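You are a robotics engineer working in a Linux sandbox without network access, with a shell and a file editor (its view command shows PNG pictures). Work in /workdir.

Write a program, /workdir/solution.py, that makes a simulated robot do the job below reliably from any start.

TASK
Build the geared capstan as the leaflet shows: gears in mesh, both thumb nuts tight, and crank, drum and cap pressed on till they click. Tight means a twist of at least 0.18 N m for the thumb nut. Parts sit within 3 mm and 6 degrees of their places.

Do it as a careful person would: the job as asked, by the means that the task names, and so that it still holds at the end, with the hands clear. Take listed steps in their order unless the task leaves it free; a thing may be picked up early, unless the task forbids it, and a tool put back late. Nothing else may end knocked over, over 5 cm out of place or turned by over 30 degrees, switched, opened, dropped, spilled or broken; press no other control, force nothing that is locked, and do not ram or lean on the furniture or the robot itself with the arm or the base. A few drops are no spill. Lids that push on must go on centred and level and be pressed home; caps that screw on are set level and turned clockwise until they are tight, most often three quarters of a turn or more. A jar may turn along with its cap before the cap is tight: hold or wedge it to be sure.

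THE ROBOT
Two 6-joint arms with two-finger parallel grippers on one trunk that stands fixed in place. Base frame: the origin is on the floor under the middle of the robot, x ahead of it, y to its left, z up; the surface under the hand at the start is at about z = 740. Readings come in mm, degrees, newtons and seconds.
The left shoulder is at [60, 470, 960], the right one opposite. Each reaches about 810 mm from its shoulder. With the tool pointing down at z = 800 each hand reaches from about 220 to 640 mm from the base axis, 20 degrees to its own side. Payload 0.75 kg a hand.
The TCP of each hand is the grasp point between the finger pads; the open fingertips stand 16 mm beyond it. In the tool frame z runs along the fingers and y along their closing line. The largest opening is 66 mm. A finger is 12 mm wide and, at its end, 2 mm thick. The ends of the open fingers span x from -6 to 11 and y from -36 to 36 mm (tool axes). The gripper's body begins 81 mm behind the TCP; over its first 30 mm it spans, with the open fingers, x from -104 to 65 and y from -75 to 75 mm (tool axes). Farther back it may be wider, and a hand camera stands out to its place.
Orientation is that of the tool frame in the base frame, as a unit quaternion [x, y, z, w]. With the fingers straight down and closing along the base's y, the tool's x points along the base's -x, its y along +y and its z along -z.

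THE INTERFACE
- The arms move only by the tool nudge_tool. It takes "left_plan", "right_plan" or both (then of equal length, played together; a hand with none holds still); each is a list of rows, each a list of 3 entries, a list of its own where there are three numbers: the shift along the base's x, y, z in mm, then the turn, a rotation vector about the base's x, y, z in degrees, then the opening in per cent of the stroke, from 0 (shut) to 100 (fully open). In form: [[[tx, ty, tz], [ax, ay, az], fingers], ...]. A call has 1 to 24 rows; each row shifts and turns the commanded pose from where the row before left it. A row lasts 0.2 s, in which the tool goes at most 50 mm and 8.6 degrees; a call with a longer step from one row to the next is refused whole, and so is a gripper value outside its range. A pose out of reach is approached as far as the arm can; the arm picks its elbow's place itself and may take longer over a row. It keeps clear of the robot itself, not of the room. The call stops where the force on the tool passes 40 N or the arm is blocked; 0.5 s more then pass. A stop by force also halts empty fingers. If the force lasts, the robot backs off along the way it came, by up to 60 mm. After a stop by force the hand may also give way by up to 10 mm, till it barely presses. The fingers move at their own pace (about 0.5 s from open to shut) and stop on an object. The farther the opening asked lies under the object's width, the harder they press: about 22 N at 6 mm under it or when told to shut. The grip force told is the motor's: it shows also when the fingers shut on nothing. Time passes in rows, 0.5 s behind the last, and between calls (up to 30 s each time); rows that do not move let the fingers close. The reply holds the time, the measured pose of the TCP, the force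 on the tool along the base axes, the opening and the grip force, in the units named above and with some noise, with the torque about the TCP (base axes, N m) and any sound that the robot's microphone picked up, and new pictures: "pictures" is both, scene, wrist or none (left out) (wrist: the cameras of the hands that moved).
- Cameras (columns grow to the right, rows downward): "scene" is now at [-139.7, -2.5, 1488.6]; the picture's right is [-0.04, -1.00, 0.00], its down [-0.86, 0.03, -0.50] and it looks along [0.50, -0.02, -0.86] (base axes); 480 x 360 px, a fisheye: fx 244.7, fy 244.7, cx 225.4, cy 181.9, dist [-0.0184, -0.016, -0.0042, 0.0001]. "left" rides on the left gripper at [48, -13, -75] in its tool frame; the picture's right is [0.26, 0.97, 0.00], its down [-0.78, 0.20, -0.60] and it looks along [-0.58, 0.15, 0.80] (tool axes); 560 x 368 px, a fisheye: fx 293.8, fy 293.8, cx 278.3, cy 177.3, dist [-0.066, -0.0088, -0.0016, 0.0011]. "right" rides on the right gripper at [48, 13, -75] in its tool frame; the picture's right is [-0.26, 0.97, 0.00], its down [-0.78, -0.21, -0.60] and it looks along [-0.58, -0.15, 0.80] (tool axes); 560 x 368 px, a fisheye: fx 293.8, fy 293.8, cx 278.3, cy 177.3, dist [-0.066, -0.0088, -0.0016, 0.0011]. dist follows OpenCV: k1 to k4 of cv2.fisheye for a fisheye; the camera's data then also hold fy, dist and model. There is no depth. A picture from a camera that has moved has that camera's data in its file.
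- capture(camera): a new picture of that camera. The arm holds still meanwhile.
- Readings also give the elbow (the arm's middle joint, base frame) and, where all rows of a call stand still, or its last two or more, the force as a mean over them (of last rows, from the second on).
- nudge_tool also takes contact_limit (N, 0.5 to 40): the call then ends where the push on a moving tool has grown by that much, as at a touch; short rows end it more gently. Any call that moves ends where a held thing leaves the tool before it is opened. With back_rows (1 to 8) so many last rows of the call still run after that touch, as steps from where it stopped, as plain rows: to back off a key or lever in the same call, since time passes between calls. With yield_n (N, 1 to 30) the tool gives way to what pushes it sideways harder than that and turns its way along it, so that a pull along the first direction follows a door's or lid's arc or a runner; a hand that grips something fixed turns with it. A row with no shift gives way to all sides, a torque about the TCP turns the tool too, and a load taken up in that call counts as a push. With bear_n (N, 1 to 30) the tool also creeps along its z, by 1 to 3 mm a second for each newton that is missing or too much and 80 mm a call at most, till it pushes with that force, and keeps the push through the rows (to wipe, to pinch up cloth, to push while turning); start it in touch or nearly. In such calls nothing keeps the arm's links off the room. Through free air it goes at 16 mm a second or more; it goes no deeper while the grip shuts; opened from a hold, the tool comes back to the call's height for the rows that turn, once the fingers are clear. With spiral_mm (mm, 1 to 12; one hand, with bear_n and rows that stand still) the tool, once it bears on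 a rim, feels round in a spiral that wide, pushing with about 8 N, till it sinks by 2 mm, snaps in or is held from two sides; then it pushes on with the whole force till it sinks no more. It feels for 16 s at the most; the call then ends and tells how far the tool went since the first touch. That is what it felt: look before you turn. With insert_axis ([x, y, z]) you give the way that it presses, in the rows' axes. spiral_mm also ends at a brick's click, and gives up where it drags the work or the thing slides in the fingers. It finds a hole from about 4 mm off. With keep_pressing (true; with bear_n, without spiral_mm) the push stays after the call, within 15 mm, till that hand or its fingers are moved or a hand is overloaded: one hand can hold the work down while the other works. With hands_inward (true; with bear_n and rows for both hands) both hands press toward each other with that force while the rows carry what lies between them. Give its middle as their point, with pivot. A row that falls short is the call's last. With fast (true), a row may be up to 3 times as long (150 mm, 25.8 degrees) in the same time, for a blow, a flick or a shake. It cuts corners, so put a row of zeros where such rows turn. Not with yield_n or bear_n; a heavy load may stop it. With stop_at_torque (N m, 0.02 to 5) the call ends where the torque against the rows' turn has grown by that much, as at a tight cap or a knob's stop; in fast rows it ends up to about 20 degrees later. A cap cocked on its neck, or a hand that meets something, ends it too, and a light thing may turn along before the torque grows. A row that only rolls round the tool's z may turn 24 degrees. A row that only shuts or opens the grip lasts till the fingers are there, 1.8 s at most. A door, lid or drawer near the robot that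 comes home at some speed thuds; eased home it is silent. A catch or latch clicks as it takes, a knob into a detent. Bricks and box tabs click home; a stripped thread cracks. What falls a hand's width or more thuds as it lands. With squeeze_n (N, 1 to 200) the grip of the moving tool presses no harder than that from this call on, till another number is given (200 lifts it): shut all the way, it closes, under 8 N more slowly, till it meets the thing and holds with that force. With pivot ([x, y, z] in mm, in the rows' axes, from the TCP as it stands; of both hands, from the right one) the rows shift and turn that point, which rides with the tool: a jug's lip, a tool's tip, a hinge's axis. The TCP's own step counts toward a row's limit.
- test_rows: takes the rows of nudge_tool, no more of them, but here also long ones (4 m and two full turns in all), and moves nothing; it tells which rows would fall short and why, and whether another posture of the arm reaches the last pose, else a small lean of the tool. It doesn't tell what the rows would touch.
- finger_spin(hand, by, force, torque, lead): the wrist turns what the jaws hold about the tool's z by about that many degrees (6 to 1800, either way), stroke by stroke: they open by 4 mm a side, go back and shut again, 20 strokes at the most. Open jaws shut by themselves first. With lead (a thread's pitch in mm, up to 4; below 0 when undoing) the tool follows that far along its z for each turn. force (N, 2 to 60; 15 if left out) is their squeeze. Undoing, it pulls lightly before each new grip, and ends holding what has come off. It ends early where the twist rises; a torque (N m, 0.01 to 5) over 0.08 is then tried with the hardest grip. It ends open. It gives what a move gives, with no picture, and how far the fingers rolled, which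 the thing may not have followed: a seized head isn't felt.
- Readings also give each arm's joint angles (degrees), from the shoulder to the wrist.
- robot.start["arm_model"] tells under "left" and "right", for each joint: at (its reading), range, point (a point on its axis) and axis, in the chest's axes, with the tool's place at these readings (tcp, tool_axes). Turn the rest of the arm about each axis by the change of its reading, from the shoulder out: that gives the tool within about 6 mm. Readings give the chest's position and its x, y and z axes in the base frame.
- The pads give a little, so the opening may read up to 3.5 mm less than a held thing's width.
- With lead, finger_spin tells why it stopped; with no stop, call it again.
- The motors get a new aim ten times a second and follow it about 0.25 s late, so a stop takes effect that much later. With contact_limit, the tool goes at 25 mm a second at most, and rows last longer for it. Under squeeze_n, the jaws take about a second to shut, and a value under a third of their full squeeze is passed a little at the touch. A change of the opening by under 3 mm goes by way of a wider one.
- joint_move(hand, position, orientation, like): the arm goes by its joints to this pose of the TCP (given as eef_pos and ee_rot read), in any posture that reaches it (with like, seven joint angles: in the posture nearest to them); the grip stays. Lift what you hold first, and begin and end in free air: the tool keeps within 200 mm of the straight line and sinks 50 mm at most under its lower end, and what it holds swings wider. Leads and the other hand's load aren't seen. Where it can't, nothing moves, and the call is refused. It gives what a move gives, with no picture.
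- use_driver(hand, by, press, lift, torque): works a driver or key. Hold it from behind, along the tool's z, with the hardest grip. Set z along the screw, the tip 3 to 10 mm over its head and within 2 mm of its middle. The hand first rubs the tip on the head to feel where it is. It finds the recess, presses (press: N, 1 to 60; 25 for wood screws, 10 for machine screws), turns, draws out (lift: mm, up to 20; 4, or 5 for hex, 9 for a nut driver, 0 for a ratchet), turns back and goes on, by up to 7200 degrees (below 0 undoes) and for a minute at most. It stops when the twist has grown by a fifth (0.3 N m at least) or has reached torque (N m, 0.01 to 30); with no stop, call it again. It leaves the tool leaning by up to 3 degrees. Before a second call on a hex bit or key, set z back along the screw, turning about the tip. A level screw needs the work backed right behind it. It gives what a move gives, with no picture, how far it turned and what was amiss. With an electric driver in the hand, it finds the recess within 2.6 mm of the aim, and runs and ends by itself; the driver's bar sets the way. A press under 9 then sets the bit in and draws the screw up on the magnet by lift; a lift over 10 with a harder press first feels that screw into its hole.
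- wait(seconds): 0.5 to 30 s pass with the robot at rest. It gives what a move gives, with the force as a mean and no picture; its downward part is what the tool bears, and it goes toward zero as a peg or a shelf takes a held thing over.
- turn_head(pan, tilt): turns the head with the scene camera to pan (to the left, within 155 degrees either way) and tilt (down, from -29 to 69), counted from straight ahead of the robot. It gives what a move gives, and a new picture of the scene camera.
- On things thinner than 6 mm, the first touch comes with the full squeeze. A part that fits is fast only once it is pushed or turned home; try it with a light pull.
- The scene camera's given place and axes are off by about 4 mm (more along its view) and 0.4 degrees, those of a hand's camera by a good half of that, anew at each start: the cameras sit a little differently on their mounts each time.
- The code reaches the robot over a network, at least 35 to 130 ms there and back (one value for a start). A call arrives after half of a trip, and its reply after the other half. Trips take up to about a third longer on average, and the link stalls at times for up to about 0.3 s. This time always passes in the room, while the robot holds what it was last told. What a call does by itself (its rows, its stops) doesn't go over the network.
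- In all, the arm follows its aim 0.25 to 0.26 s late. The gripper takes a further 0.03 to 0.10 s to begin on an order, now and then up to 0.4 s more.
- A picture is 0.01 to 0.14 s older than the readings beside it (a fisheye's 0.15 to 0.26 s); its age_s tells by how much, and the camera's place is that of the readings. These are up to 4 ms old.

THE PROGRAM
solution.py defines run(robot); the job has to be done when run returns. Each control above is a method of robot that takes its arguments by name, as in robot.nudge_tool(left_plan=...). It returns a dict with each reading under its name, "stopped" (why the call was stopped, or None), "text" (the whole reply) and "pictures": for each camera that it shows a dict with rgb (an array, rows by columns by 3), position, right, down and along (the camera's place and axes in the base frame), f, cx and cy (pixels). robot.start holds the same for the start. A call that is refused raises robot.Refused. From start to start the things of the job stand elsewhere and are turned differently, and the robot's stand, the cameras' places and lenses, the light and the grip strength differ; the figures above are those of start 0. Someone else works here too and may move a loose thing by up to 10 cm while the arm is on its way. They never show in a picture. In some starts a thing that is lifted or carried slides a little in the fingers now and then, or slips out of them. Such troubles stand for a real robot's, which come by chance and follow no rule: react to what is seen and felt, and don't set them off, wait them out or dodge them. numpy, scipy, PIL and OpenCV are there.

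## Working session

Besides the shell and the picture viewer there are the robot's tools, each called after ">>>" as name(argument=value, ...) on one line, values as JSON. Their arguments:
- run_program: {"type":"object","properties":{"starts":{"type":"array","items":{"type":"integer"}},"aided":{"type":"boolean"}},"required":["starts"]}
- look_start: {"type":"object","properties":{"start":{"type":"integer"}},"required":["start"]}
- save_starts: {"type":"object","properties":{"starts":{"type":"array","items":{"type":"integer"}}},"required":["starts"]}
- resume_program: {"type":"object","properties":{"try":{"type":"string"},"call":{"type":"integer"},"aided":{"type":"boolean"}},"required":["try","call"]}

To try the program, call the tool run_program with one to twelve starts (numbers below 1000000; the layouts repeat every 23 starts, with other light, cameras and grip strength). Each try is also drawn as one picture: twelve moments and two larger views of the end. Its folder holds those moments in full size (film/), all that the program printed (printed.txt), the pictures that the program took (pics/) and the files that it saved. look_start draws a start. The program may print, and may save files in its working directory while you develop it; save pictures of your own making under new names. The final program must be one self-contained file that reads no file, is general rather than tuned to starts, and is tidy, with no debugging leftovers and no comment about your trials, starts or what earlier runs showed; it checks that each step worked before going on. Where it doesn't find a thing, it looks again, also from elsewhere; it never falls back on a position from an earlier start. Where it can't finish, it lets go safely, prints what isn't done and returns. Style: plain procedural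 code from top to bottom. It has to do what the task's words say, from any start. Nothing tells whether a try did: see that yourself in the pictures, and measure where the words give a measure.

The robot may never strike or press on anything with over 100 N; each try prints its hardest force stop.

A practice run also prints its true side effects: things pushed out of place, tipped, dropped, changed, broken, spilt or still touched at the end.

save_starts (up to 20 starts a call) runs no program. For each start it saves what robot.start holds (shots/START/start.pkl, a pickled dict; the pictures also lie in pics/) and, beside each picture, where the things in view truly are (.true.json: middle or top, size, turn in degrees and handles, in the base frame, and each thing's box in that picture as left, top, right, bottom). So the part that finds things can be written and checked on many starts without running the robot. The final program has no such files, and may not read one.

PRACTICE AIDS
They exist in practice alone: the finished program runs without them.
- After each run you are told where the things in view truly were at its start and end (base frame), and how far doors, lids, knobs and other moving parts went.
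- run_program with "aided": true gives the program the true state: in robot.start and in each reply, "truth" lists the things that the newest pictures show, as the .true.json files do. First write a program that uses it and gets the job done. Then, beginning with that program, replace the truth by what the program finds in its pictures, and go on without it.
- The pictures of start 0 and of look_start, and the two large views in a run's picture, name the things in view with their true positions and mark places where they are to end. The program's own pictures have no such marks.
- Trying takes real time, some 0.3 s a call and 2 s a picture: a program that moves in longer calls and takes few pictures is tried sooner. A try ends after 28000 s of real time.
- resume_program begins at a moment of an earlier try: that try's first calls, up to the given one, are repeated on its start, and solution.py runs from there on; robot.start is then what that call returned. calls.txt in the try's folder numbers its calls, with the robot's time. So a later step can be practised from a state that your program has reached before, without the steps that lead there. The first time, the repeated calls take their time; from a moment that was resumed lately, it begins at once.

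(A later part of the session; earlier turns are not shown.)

>>> run_program(starts=[2070,2071,2072,2073,2074,2075,2076,2077,2078,2079,2080,2081])

```text
start 2070: the program ran to its end; ended at 1316 s after 739 calls; force stops 0; side effects: none; picture: runs/055_start2070/film.png
truly, at the start (base frame, mm): drive pinion middle [499.0, 296.0, 766.0], turned 101.0 degrees; double gear middle [560.0, 74.0, 750.0], turned -122.0 degrees; double gear middle [338.0, -184.0, 750.0], turned -10.0 degrees; output gear middle [654.0, -129.0, 755.0], turned -44.0 degrees; short spacer middle [427.0, 482.0, 745.0], turned 41.0 degrees; long spacer middle [592.0, 168.0, 751.0], turned -11.0 degrees; bridge pillar middle [531.0, 165.0, 757.0], turned 109.0 degrees; bridge pillar middle [420.0, 258.0, 757.0], turned 25.0 degrees; bridge bar middle [290.0, 131.0, 744.0], turned -64.0 degrees; thumb nut middle [501.0, -101.0, 747.0], turned 5.0 degrees; thumb nut middle [390.0, -53.0, 747.0], turned 23.0 degrees; hand crank middle [557.0, -9.0, 754.0], turned 88.0 degrees; capstan drum middle [427.0, -213.0, 763.0], turned -134.0 degrees; drum cap middle [281.0, -68.0, 748.0], turned -72.0 degrees; capstan bedplate middle [445.0, 100.0, 775.0], turned -90.0 degrees; launch motor middle [270.0, -361.0, 750.0], turned -96.0 degrees
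truly, at the end (base frame, mm): drive pinion middle [428.0, 163.0, 778.0], turned -25.0 degrees; double gear middle [421.0, 127.0, 762.0], turned 142.0 degrees; double gear middle [414.0, 92.0, 773.0], turned -131.0 degrees; output gear middle [406.0, 57.0, 789.0], turned 16.0 degrees; bridge pillar middle [396.0, 13.0, 769.0], turned -4.0 degrees; bridge bar middle [417.0, 110.0, 790.0], turned -102.0 degrees; thumb nut middle [396.0, 12.0, 802.0], turned -83.0 degrees; thumb nut middle [438.0, 208.0, 802.0], turned -116.0 degrees; hand crank middle [428.0, 163.0, 812.0], turned -94.0 degrees; capstan drum middle [406.0, 57.0, 820.0], turned 173.0 degrees; drum cap middle [406.0, 57.0, 844.0], turned -88.0 degrees; steering servo middle [265.0, -450.0, 753.0], turned -82.0 degrees; launch motor middle [270.0, -361.0, 750.0], turned -96.0 degrees; trim weight middle [345.0, -465.0, 748.0], turned -95.0 degrees; launch battery middle [345.0, -370.0, 750.0], turned -86.0 degrees; deck bollard middle [440.0, -450.0, 750.0], turned -90.0 degrees
The capstan is built.

start 2071: the program ran to its end; ended at 1261 s after 724 calls; force stops 0; side effects: none; picture: runs/055_start2071/film.png
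truly, at the start (base frame, mm): drive pinion middle [469.0, 331.0, 766.0], turned -40.0 degrees; double gear middle [673.0, 385.0, 750.0], turned 44.0 degrees; double gear middle [635.0, -294.0, 750.0], turned -172.0 degrees; output gear middle [525.0, -263.0, 755.0], turned -122.0 degrees; short spacer middle [294.0, 252.0, 745.0], turned -142.0 degrees; long spacer middle [352.0, 81.0, 751.0], turned -167.0 degrees; bridge pillar middle [319.0, 359.0, 757.0], turned -46.0 degrees; bridge pillar middle [585.0, 211.0, 757.0], turned -158.0 degrees; bridge bar middle [288.0, 84.0, 744.0], turned -95.0 degrees; thumb nut middle [253.0, -188.0, 747.0], turned -63.0 degrees; thumb nut middle [537.0, -133.0, 747.0], turned -94.0 degrees; hand crank middle [464.0, -115.0, 754.0], turned -147.0 degrees; capstan drum middle [593.0, 74.0, 763.0], turned 38.0 degrees; drum cap middle [553.0, -56.0, 748.0], turned -59.0 degrees; capstan bedplate middle [445.0, 100.0, 775.0], turned -90.0 degrees; launch battery middle [345.0, -370.0, 750.0], turned -86.0 degrees
truly, at the end (base frame, mm): drive pinion middle [434.0, 171.0, 778.0], turned -172.0 degrees; double gear middle [427.0, 135.0, 762.0], turned -81.0 degrees; double gear middle [421.0, 100.0, 773.0], turned 13.0 degrees; output gear middle [415.0, 64.0, 789.0], turned 82.0 degrees; bridge pillar middle [407.0, 19.0, 769.0], turned 93.0 degrees; bridge bar middle [424.0, 118.0, 790.0], turned -100.0 degrees; thumb nut middle [442.0, 216.0, 802.0], turned -38.0 degrees; thumb nut middle [407.0, 19.0, 802.0], turned 176.0 degrees; hand crank middle [434.0, 171.0, 812.0], turned 161.0 degrees; capstan drum middle [415.0, 64.0, 820.0], turned 20.0 degrees; drum cap middle [415.0, 64.0, 844.0], turned -109.0 degrees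; steering servo middle [265.0, -450.0, 753.0], turned -82.0 degrees; launch motor middle [271.0, -360.0, 750.0], turned -96.0 degrees; trim weight middle [345.0, -465.0, 748.0], turned -95.0 degrees; launch battery middle [345.0, -370.0, 750.0], turned -86.0 degrees; deck bollard middle [440.0, -450.0, 750.0], turned -90.0 degrees
The capstan is built.

start 2072: the program ran to its end; ended at 1399 s after 780 calls; force stops 0; side effects: none; picture: runs/055_start2072/film.png
truly, at the start (base frame, mm): drive pinion middle [497.0, 288.0, 766.0], turned -27.0 degrees; double gear middle [586.0, 37.0, 750.0], turned 23.0 degrees; double gear middle [575.0, -156.0, 750.0], turned 116.0 degrees; output gear middle [537.0, -49.0, 755.0], turned 156.0 degrees; short spacer middle [294.0, 368.0, 745.0], turned 154.0 degrees; long spacer middle [525.0, 127.0, 751.0], turned 17.0 degrees; bridge pillar middle [575.0, 297.0, 757.0], turned 3.0 degrees; bridge pillar middle [441.0, 355.0, 757.0], turned 34.0 degrees; bridge bar middle [286.0, 158.0, 744.0], turned -100.0 degrees; thumb nut middle [238.0, -229.0, 747.0], turned -79.0 degrees; thumb nut middle [260.0, -129.0, 747.0], turned -162.0 degrees; hand crank middle [416.0, -302.0, 754.0], turned -121.0 degrees; capstan drum middle [393.0, -169.0, 763.0], turned -64.0 degrees; drum cap middle [599.0, -302.0, 748.0], turned 6.0 degrees; capstan bedplate middle [445.0, 100.0, 775.0], turned -90.0 degrees; launch battery middle [345.0, -370.0, 750.0], turned -86.0 degrees
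truly, at the end (base frame, mm): drive pinion middle [428.0, 174.0, 778.0], turned -144.0 degrees; double gear middle [422.0, 138.0, 762.0], turned -170.0 degrees; double gear middle [416.0, 103.0, 773.0], turned 53.0 degrees; output gear middle [410.0, 67.0, 789.0], turned 95.0 degrees; bridge pillar middle [402.0, 22.0, 769.0], turned -118.0 degrees; bridge bar middle [419.0, 121.0, 790.0], turned -100.0 degrees; thumb nut middle [402.0, 22.0, 802.0], turned -20.0 degrees; thumb nut middle [437.0, 219.0, 802.0], turned 102.0 degrees; hand crank middle [428.0, 174.0, 812.0], turned -132.0 degrees; capstan drum middle [410.0, 67.0, 820.0], turned -114.0 degrees; drum cap middle [410.0, 67.0, 844.0], turned -25.0 degrees; steering servo middle [265.0, -450.0, 753.0], turned -82.0 degrees; launch motor middle [270.0, -361.0, 750.0], turned -96.0 degrees; trim weight middle [345.0, -465.0, 748.0], turned -95.0 degrees; launch battery middle [345.0, -370.0, 750.0], turned -86.0 degrees; deck bollard middle [440.0, -450.0, 750.0], turned -90.0 degrees
The capstan is built.

start 2073: the program ran to its end; ended at 1213 s after 695 calls; force stops 0; side effects: none; picture: runs/055_start2073/film.png
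truly, at the start (base frame, mm): drive pinion middle [492.0, 438.0, 766.0], turned -52.0 degrees; double gear middle [561.0, 342.0, 750.0], turned -131.0 degrees; double gear middle [550.0, 38.0, 750.0], turned 50.0 degrees; output gear middle [515.0, -73.0, 755.0], turned 159.0 degrees; short spacer middle [537.0, 186.0, 745.0], turned -104.0 degrees; long spacer middle [441.0, 410.0, 751.0], turned -56.0 degrees; bridge pillar middle [408.0, 350.0, 757.0], turned -139.0 degrees; bridge pillar middle [306.0, 317.0, 757.0], turned -72.0 degrees; bridge bar middle [326.0, 91.0, 744.0], turned 98.0 degrees; thumb nut middle [320.0, -110.0, 747.0], turned -163.0 degrees; thumb nut middle [255.0, 146.0, 747.0], turned 4.0 degrees; hand crank middle [567.0, -214.0, 754.0], turned -72.0 degrees; capstan drum middle [363.0, -284.0, 763.0], turned 4.0 degrees; drum cap middle [423.0, -83.0, 748.0], turned 76.0 degrees; capstan bedplate middle [445.0, 100.0, 775.0], turned -90.0 degrees; launch battery middle [345.0, -370.0, 750.0], turned -86.0 degrees
truly, at the end (base frame, mm): drive pinion middle [430.0, 172.0, 778.0], turned -175.0 degrees; double gear middle [424.0, 136.0, 762.0], turned 100.0 degrees; double gear middle [417.0, 101.0, 773.0], turned -22.0 degrees; output gear middle [411.0, 66.0, 789.0], turned 147.0 degrees; bridge pillar middle [403.0, 21.0, 769.0], turned 100.0 degrees; bridge bar middle [420.0, 119.0, 790.0], turned 80.0 degrees; thumb nut middle [403.0, 20.0, 802.0], turned 120.0 degrees; thumb nut middle [438.0, 217.0, 802.0], turned -124.0 degrees; hand crank middle [430.0, 172.0, 812.0], turned -133.0 degrees; capstan drum middle [411.0, 66.0, 820.0], turned -26.0 degrees; drum cap middle [411.0, 66.0, 844.0], turned -4.0 degrees; steering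 servo middle [265.0, -450.0, 753.0], turned -82.0 degrees; launch motor middle [270.0, -361.0, 750.0], turned -96.0 degrees; trim weight middle [345.0, -465.0, 748.0], turned -95.0 degrees; launch battery middle [345.0, -370.0, 750.0], turned -86.0 degrees; deck bollard middle [440.0, -450.0, 750.0], turned -90.0 degrees
Setback: the short spacer is not where it was.
The capstan is built.

start 2074: the program ran to its end; ended at 1251 s after 719 calls; force stops 0; side effects: none; picture: runs/055_start2074/film.png
truly, at the start (base frame, mm): drive pinion middle [582.0, 219.0, 766.0], turned 122.0 degrees; double gear middle [602.0, 315.0, 750.0], turned -180.0 degrees; double gear middle [341.0, -26.0, 750.0], turned 30.0 degrees; output gear middle [386.0, -118.0, 755.0], turned 180.0 degrees; short spacer middle [284.0, -11.0, 745.0], turned 88.0 degrees; long spacer middle [392.0, 397.0, 751.0], turned 93.0 degrees; bridge pillar middle [653.0, 330.0, 757.0], turned 171.0 degrees; bridge pillar middle [424.0, 283.0, 757.0], turned 30.0 degrees; bridge bar middle [294.0, 141.0, 744.0], turned -119.0 degrees; thumb nut middle [598.0, 28.0, 747.0], turned 23.0 degrees; thumb nut middle [445.0, -191.0, 747.0], turned -62.0 degrees; hand crank middle [280.0, -226.0, 754.0], turned -15.0 degrees; capstan drum middle [517.0, -100.0, 763.0], turned 34.0 degrees; drum cap middle [329.0, -108.0, 748.0], turned -100.0 degrees; capstan bedplate middle [445.0, 100.0, 775.0], turned -90.0 degrees; launch battery middle [345.0, -370.0, 750.0], turned -86.0 degrees
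truly, at the end (base frame, mm): drive pinion middle [432.0, 171.0, 778.0], turned 35.0 degrees; double gear middle [425.0, 136.0, 762.0], turned -111.0 degrees; double gear middle [418.0, 100.0, 773.0], turned -80.0 degrees; output gear middle [412.0, 65.0, 789.0], turned 113.0 degrees; bridge pillar middle [402.0, 20.0, 769.0], turned 65.0 degrees; bridge bar middle [421.0, 119.0, 790.0], turned 79.0 degrees; thumb nut middle [441.0, 216.0, 802.0], turned -179.0 degrees; thumb nut middle [403.0, 20.0, 802.0], turned -145.0 degrees; hand crank middle [432.0, 171.0, 812.0], turned -67.0 degrees; capstan drum middle [412.0, 65.0, 820.0], turned -38.0 degrees; drum cap middle [412.0, 65.0, 844.0], turned -150.0 degrees; steering servo middle [265.0, -450.0, 753.0], turned -82.0 degrees; launch motor middle [270.0, -361.0, 750.0], turned -96.0 degrees; trim weight middle [345.0, -465.0, 748.0], turned -95.0 degrees; launch battery middle [345.0, -370.0, 750.0], turned -86.0 degrees; deck bollard middle [440.0, -450.0, 750.0], turned -90.0 degrees
The capstan is built.

start 2075: the program ran to its end; ended at 1293 s after 728 calls; force stops 0; side effects: none; picture: runs/055_start2075/film.png
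truly, at the start (base frame, mm): drive pinion middle [378.0, 428.0, 766.0], turned 17.0 degrees; double gear middle [594.0, 300.0, 750.0], turned 15.0 degrees; double gear middle [410.0, -125.0, 750.0], turned -131.0 degrees; output gear middle [624.0, 93.0, 755.0], turned 50.0 degrees; short spacer middle [321.0, 440.0, 745.0], turned 115.0 degrees; long spacer middle [380.0, 507.0, 751.0], turned -27.0 degrees; bridge pillar middle [280.0, 304.0, 757.0], turned 18.0 degrees; bridge pillar middle [395.0, 385.0, 757.0], turned -118.0 degrees; bridge bar middle [367.0, 188.0, 744.0], turned -91.0 degrees; thumb nut middle [494.0, -4.0, 747.0], turned -80.0 degrees; thumb nut middle [533.0, -267.0, 747.0], turned 124.0 degrees; hand crank middle [588.0, -40.0, 754.0], turned -139.0 degrees; capstan drum middle [619.0, -208.0, 763.0], turned 22.0 degrees; drum cap middle [365.0, -5.0, 748.0], turned -95.0 degrees; capstan bedplate middle [495.0, 150.0, 775.0], turned -90.0 degrees; launch motor middle [321.0, -310.0, 750.0], turned -96.0 degrees
truly, at the end (base frame, mm): double gear middle [472.0, 180.0, 762.0], turned -121.0 degrees; double gear middle [467.0, 144.0, 773.0], turned 154.0 degrees; output gear middle [461.0, 108.0, 789.0], turned 14.0 degrees; long spacer middle [461.0, 109.0, 763.0], turned -171.0 degrees; bridge pillar middle [453.0, 64.0, 769.0], turned 114.0 degrees; bridge bar middle [469.0, 162.0, 790.0], turned -99.0 degrees; thumb nut middle [486.0, 261.0, 802.0], turned 177.0 degrees; thumb nut middle [453.0, 63.0, 802.0], turned 73.0 degrees; hand crank middle [478.0, 215.0, 812.0], turned 117.0 degrees; capstan drum middle [461.0, 108.0, 820.0], turned -20.0 degrees; drum cap middle [461.0, 108.0, 844.0], turned 179.0 degrees; steering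 servo middle [315.0, -400.0, 753.0], turned -82.0 degrees; trim weight middle [395.0, -415.0, 748.0], turned -95.0 degrees; launch motor middle [321.0, -310.0, 750.0], turned -96.0 degrees; main deck middle [345.0, -585.0, 758.0], turned -88.0 degrees; launch battery middle [395.0, -320.0, 750.0], turned -86.0 degrees
Setback: the pinion is not where it was.
The capstan is built.

start 2076: the program ran to its end; ended at 1342 s after 736 calls; force stops 0; side effects: none; picture: runs/055_start2076/film.png
truly, at the start (base frame, mm): drive pinion middle [565.0, 445.0, 766.0], turned -111.0 degrees; double gear middle [387.0, 557.0, 750.0], turned 18.0 degrees; double gear middle [674.0, 244.0, 750.0], turned 24.0 degrees; output gear middle [586.0, -147.0, 755.0], turned 128.0 degrees; short spacer middle [594.0, 564.0, 745.0], turned 12.0 degrees; long spacer middle [614.0, 383.0, 751.0], turned -173.0 degrees; bridge pillar middle [473.0, 307.0, 757.0], turned -90.0 degrees; bridge pillar middle [710.0, 331.0, 757.0], turned -18.0 degrees; bridge bar middle [413.0, 229.0, 744.0], turned 92.0 degrees; thumb nut middle [425.0, -201.0, 747.0], turned -110.0 degrees; thumb nut middle [589.0, -29.0, 747.0], turned 77.0 degrees; hand crank middle [647.0, 51.0, 754.0], turned 4.0 degrees; capstan drum middle [453.0, -29.0, 763.0], turned 129.0 degrees; drum cap middle [654.0, -54.0, 748.0], turned -131.0 degrees; launch motor middle [371.0, -260.0, 750.0], turned -96.0 degrees; launch battery middle [445.0, -270.0, 750.0], turned -86.0 degrees
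truly, at the end (base frame, mm): double gear middle [524.0, 227.0, 762.0], turned -140.0 degrees; double gear middle [516.0, 192.0, 773.0], turned -103.0 degrees; output gear middle [507.0, 157.0, 789.0], turned 34.0 degrees; long spacer middle [508.0, 157.0, 763.0], turned 52.0 degrees; bridge pillar middle [497.0, 112.0, 769.0], turned -66.0 degrees; bridge bar middle [520.0, 209.0, 790.0], turned -103.0 degrees; thumb nut middle [497.0, 112.0, 802.0], turned -162.0 degrees; thumb nut middle [543.0, 307.0, 802.0], turned -39.0 degrees; hand crank middle [532.0, 262.0, 812.0], turned -40.0 degrees; capstan drum middle [507.0, 157.0, 820.0], turned 64.0 degrees; drum cap middle [507.0, 157.0, 844.0], turned -150.0 degrees; steering servo middle [365.0, -350.0, 753.0], turned -82.0 degrees; main deck middle [395.0, -535.0, 758.0], turned -88.0 degrees; trim weight middle [445.0, -365.0, 748.0], turned -95.0 degrees; launch motor middle [371.0, -260.0, 750.0], turned -96.0 degrees; launch battery middle [445.0, -270.0, 750.0], turned -86.0 degrees
The capstan is built.

start 2077: the program ran to its end; ended at 1171 s after 663 calls; force stops 0; side effects: none; picture: runs/055_start2077/film.png
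truly, at the start (base frame, mm): drive pinion middle [578.0, 256.0, 766.0], turned 82.0 degrees; double gear middle [441.0, 393.0, 750.0], turned 114.0 degrees; double gear middle [299.0, -168.0, 750.0], turned -117.0 degrees; output gear middle [506.0, 19.0, 755.0], turned 65.0 degrees; short spacer middle [387.0, 472.0, 745.0], turned -85.0 degrees; long spacer middle [523.0, 352.0, 751.0], turned -134.0 degrees; bridge pillar middle [365.0, 313.0, 757.0], turned 116.0 degrees; bridge pillar middle [310.0, 435.0, 757.0], turned 106.0 degrees; bridge bar middle [287.0, 146.0, 744.0], turned -61.0 degrees; thumb nut middle [368.0, 358.0, 747.0], turned -124.0 degrees; thumb nut middle [557.0, 130.0, 747.0], turned 163.0 degrees; hand crank middle [533.0, 182.0, 754.0], turned -180.0 degrees; capstan drum middle [565.0, -59.0, 763.0], turned -119.0 degrees; drum cap middle [246.0, -89.0, 748.0], turned -160.0 degrees; launch motor middle [271.0, -260.0, 750.0], turned -96.0 degrees; capstan bedplate middle [445.0, 200.0, 775.0], turned -90.0 degrees
truly, at the end (base frame, mm): double gear middle [437.0, 220.0, 762.0], turned -25.0 degrees; double gear middle [433.0, 184.0, 773.0], turned -177.0 degrees; output gear middle [431.0, 149.0, 789.0], turned -22.0 degrees; long spacer middle [431.0, 149.0, 763.0], turned 111.0 degrees; bridge pillar middle [426.0, 103.0, 769.0], turned -29.0 degrees; bridge bar middle [435.0, 203.0, 790.0], turned -95.0 degrees; thumb nut middle [444.0, 302.0, 802.0], turned 92.0 degrees; thumb nut middle [427.0, 103.0, 802.0], turned 72.0 degrees; hand crank middle [440.0, 256.0, 812.0], turned 74.0 degrees; capstan drum middle [431.0, 149.0, 820.0], turned -174.0 degrees; drum cap middle [431.0, 149.0, 844.0], turned -64.0 degrees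; steering servo middle [265.0, -350.0, 753.0], turned -82.0 degrees; main deck middle [295.0, -535.0, 758.0], turned -88.0 degrees; trim weight middle [345.0, -365.0, 748.0], turned -95.0 degrees; launch motor middle [271.0, -260.0, 750.0], turned -96.0 degrees; launch battery middle [345.0, -270.0, 750.0], turned -86.0 degrees
The capstan is built.

start 2078: the program ran to its end; ended at 1408 s after 813 calls; force stops 0; side effects: none; picture: runs/055_start2078/film.png
truly, at the start (base frame, mm): drive pinion middle [413.0, 479.0, 766.0], turned 143.0 degrees; double gear middle [271.0, 341.0, 750.0], turned -67.0 degrees; double gear middle [643.0, -102.0, 750.0], turned -96.0 degrees; output gear middle [344.0, -83.0, 755.0], turned 125.0 degrees; short spacer middle [347.0, 207.0, 745.0], turned 117.0 degrees; long spacer middle [409.0, 363.0, 751.0], turned -129.0 degrees; bridge pillar middle [520.0, 133.0, 757.0], turned -34.0 degrees; bridge pillar middle [327.0, 422.0, 757.0], turned -36.0 degrees; bridge bar middle [288.0, 135.0, 744.0], turned -90.0 degrees; thumb nut middle [591.0, -309.0, 747.0], turned 4.0 degrees; thumb nut middle [343.0, 56.0, 747.0], turned -12.0 degrees; hand crank middle [448.0, -242.0, 754.0], turned 2.0 degrees; capstan drum middle [456.0, -133.0, 763.0], turned -96.0 degrees; drum cap middle [526.0, -101.0, 748.0], turned -37.0 degrees; capstan bedplate middle [445.0, 100.0, 775.0], turned -90.0 degrees; launch battery middle [345.0, -370.0, 750.0], turned -86.0 degrees
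truly, at the end (base frame, mm): drive pinion middle [430.0, 168.0, 778.0], turned 6.0 degrees; double gear middle [422.0, 133.0, 762.0], turned -174.0 degrees; double gear middle [414.0, 98.0, 773.0], turned 26.0 degrees; output gear middle [407.0, 63.0, 789.0], turned -123.0 degrees; bridge pillar middle [397.0, 18.0, 769.0], turned 93.0 degrees; bridge bar middle [418.0, 116.0, 790.0], turned -102.0 degrees; thumb nut middle [397.0, 18.0, 802.0], turned -70.0 degrees; thumb nut middle [439.0, 213.0, 802.0], turned -121.0 degrees; hand crank middle [430.0, 168.0, 812.0], turned -31.0 degrees; capstan drum middle [407.0, 63.0, 820.0], turned -155.0 degrees; drum cap middle [407.0, 63.0, 844.0], turned -101.0 degrees; steering servo middle [265.0, -450.0, 753.0], turned -82.0 degrees; launch motor middle [270.0, -361.0, 750.0], turned -96.0 degrees; trim weight middle [345.0, -465.0, 748.0], turned -95.0 degrees; launch battery middle [345.0, -370.0, 750.0], turned -86.0 degrees; deck bollard middle [440.0, -450.0, 750.0], turned -90.0 degrees
Setback: the long spacer is not where it was.
Setback: the bridge bar sits too high.
The capstan is built.

start 2079: the program ran to its end; ended at 1307 s after 761 calls; force stops 0; side effects: none; picture: runs/055_start2079/film.png
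truly, at the start (base frame, mm): drive pinion middle [599.0, 80.0, 766.0], turned -143.0 degrees; double gear middle [384.0, 366.0, 750.0], turned -48.0 degrees; double gear middle [309.0, -92.0, 750.0], turned 174.0 degrees; output gear middle [544.0, -83.0, 755.0], turned -48.0 degrees; short spacer middle [339.0, 94.0, 745.0], turned -101.0 degrees; long spacer middle [274.0, 324.0, 751.0], turned 159.0 degrees; bridge pillar middle [647.0, 307.0, 757.0], turned -96.0 degrees; bridge pillar middle [265.0, 369.0, 757.0], turned -38.0 degrees; bridge bar middle [271.0, 171.0, 744.0], turned -91.0 degrees; thumb nut middle [355.0, -164.0, 747.0], turned -158.0 degrees; thumb nut middle [244.0, -82.0, 747.0], turned -165.0 degrees; hand crank middle [416.0, -103.0, 754.0], turned -101.0 degrees; capstan drum middle [536.0, -160.0, 763.0], turned 116.0 degrees; drum cap middle [418.0, -331.0, 748.0], turned 167.0 degrees; capstan bedplate middle [445.0, 100.0, 775.0], turned -90.0 degrees; launch battery middle [345.0, -370.0, 750.0], turned -86.0 degrees
truly, at the end (base frame, mm): drive pinion middle [430.0, 171.0, 778.0], turned -170.0 degrees; double gear middle [424.0, 135.0, 762.0], turned -171.0 degrees; double gear middle [418.0, 100.0, 773.0], turned 118.0 degrees; output gear middle [413.0, 64.0, 789.0], turned -118.0 degrees; bridge pillar middle [404.0, 19.0, 769.0], turned 142.0 degrees; bridge bar middle [421.0, 118.0, 790.0], turned -100.0 degrees; thumb nut middle [405.0, 19.0, 802.0], turned 115.0 degrees; thumb nut middle [438.0, 216.0, 802.0], turned -102.0 degrees; hand crank middle [430.0, 171.0, 812.0], turned -162.0 degrees; capstan drum middle [413.0, 64.0, 820.0], turned 67.0 degrees; drum cap middle [413.0, 64.0, 844.0], turned 157.0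 degrees; steering servo middle [265.0, -450.0, 753.0], turned -82.0 degrees; launch motor middle [270.0, -361.0, 750.0], turned -96.0 degrees; trim weight middle [345.0, -465.0, 748.0], turned -95.0 degrees; launch battery middle [345.0, -370.0, 750.0], turned -86.0 degrees; deck bollard middle [440.0, -450.0, 750.0], turned -90.0 degrees
Setback: the blue gear is not where it was.
The capstan is built.

start 2080: the program ran to its end; ended at 1274 s after 758 calls; force stops 0; side effects: none; picture: runs/055_start2080/film.png
truly, at the start (base frame, mm): drive pinion middle [243.0, 319.0, 766.0], turned -24.0 degrees; double gear middle [576.0, 261.0, 750.0], turned 3.0 degrees; double gear middle [535.0, 62.0, 750.0], turned -165.0 degrees; output gear middle [377.0, -240.0, 755.0], turned -73.0 degrees; short spacer middle [464.0, 317.0, 745.0], turned 92.0 degrees; long spacer middle [463.0, 391.0, 751.0], turned 15.0 degrees; bridge pillar middle [279.0, 256.0, 757.0], turned -140.0 degrees; bridge pillar middle [435.0, 263.0, 757.0], turned -43.0 degrees; bridge bar middle [290.0, 100.0, 744.0], turned 115.0 degrees; thumb nut middle [255.0, -214.0, 747.0], turned 95.0 degrees; thumb nut middle [514.0, -237.0, 747.0], turned -66.0 degrees; hand crank middle [518.0, -137.0, 754.0], turned -14.0 degrees; capstan drum middle [536.0, -67.0, 763.0], turned 164.0 degrees; drum cap middle [418.0, -150.0, 748.0], turned 23.0 degrees; capstan bedplate middle [445.0, 100.0, 775.0], turned -90.0 degrees; launch battery middle [345.0, -370.0, 750.0], turned -86.0 degrees
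truly, at the end (base frame, mm): double gear middle [418.0, 134.0, 762.0], turned -144.0 degrees; double gear middle [409.0, 99.0, 773.0], turned 98.0 degrees; output gear middle [400.0, 64.0, 789.0], turned -57.0 degrees; bridge pillar middle [389.0, 20.0, 769.0], turned 145.0 degrees; bridge bar middle [413.0, 117.0, 790.0], turned 76.0 degrees; thumb nut middle [438.0, 214.0, 802.0], turned 122.0 degrees; thumb nut middle [389.0, 20.0, 802.0], turned -151.0 degrees; hand crank middle [426.0, 169.0, 812.0], turned -98.0 degrees; capstan drum middle [400.0, 64.0, 820.0], turned 49.0 degrees; drum cap middle [400.0, 64.0, 844.0], turned -46.0 degrees; steering servo middle [265.0, -450.0, 753.0], turned -82.0 degrees; launch motor middle [270.0, -361.0, 750.0], turned -96.0 degrees; trim weight middle [345.0, -465.0, 748.0], turned -95.0 degrees; launch battery middle [345.0, -370.0, 750.0], turned -86.0 degrees; deck bollard middle [440.0, -450.0, 750.0], turned -90.0 degrees; deck bollard middle [440.0, -370.0, 750.0], turned -90.0 degrees
The capstan is built.

start 2081: the program ran to its end; ended at 1298 s after 772 calls; force stops 0; side effects: none; picture: runs/055_start2081/film.png
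truly, at the start (base frame, mm): drive pinion middle [551.0, 285.0, 766.0], turned -87.0 degrees; double gear middle [643.0, 286.0, 750.0], turned 70.0 degrees; double gear middle [613.0, 25.0, 750.0], turned 27.0 degrees; output gear middle [562.0, -154.0, 755.0], turned 154.0 degrees; short spacer middle [457.0, 447.0, 745.0], turned -138.0 degrees; long spacer middle [319.0, 327.0, 751.0], turned 18.0 degrees; bridge pillar middle [395.0, 141.0, 757.0], turned -171.0 degrees; bridge pillar middle [300.0, 402.0, 757.0], turned -149.0 degrees; bridge bar middle [330.0, 95.0, 744.0], turned -96.0 degrees; thumb nut middle [498.0, -66.0, 747.0], turned 51.0 degrees; thumb nut middle [349.0, -166.0, 747.0], turned -90.0 degrees; hand crank middle [431.0, -272.0, 754.0], turned -180.0 degrees; capstan drum middle [403.0, -184.0, 763.0], turned -114.0 degrees; drum cap middle [393.0, 21.0, 748.0], turned 46.0 degrees; capstan bedplate middle [495.0, 100.0, 775.0], turned -90.0 degrees; launch motor middle [320.0, -361.0, 750.0], turned -96.0 degrees
truly, at the end (base frame, mm): double gear middle [472.0, 152.0, 762.0], turned -56.0 degrees; double gear middle [461.0, 118.0, 773.0], turned 179.0 degrees; output gear middle [451.0, 83.0, 789.0], turned 35.0 degrees; bridge pillar middle [437.0, 39.0, 769.0], turned 80.0 degrees; bridge bar middle [467.0, 136.0, 790.0], turned -107.0 degrees; thumb nut middle [497.0, 230.0, 802.0], turned -58.0 degrees; thumb nut middle [437.0, 39.0, 802.0], turned -180.0 degrees; hand crank middle [483.0, 187.0, 812.0], turned 118.0 degrees; capstan drum middle [451.0, 83.0, 820.0], turned 174.0 degrees; drum cap middle [451.0, 83.0, 844.0], turned -64.0 degrees; steering servo middle [315.0, -450.0, 753.0], turned -82.0 degrees; launch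 motor middle [320.0, -361.0, 750.0], turned -96.0 degrees; trim weight middle [395.0, -465.0, 748.0], turned -95.0 degrees; launch battery middle [395.0, -370.0, 750.0], turned -86.0 degrees; main deck middle [345.0, -635.0, 758.0], turned -88.0 degrees; deck bollard middle [490.0, -450.0, 750.0], turned -90.0 degrees
Setback: the thumb nut is not where it was.
The capstan is built.
```

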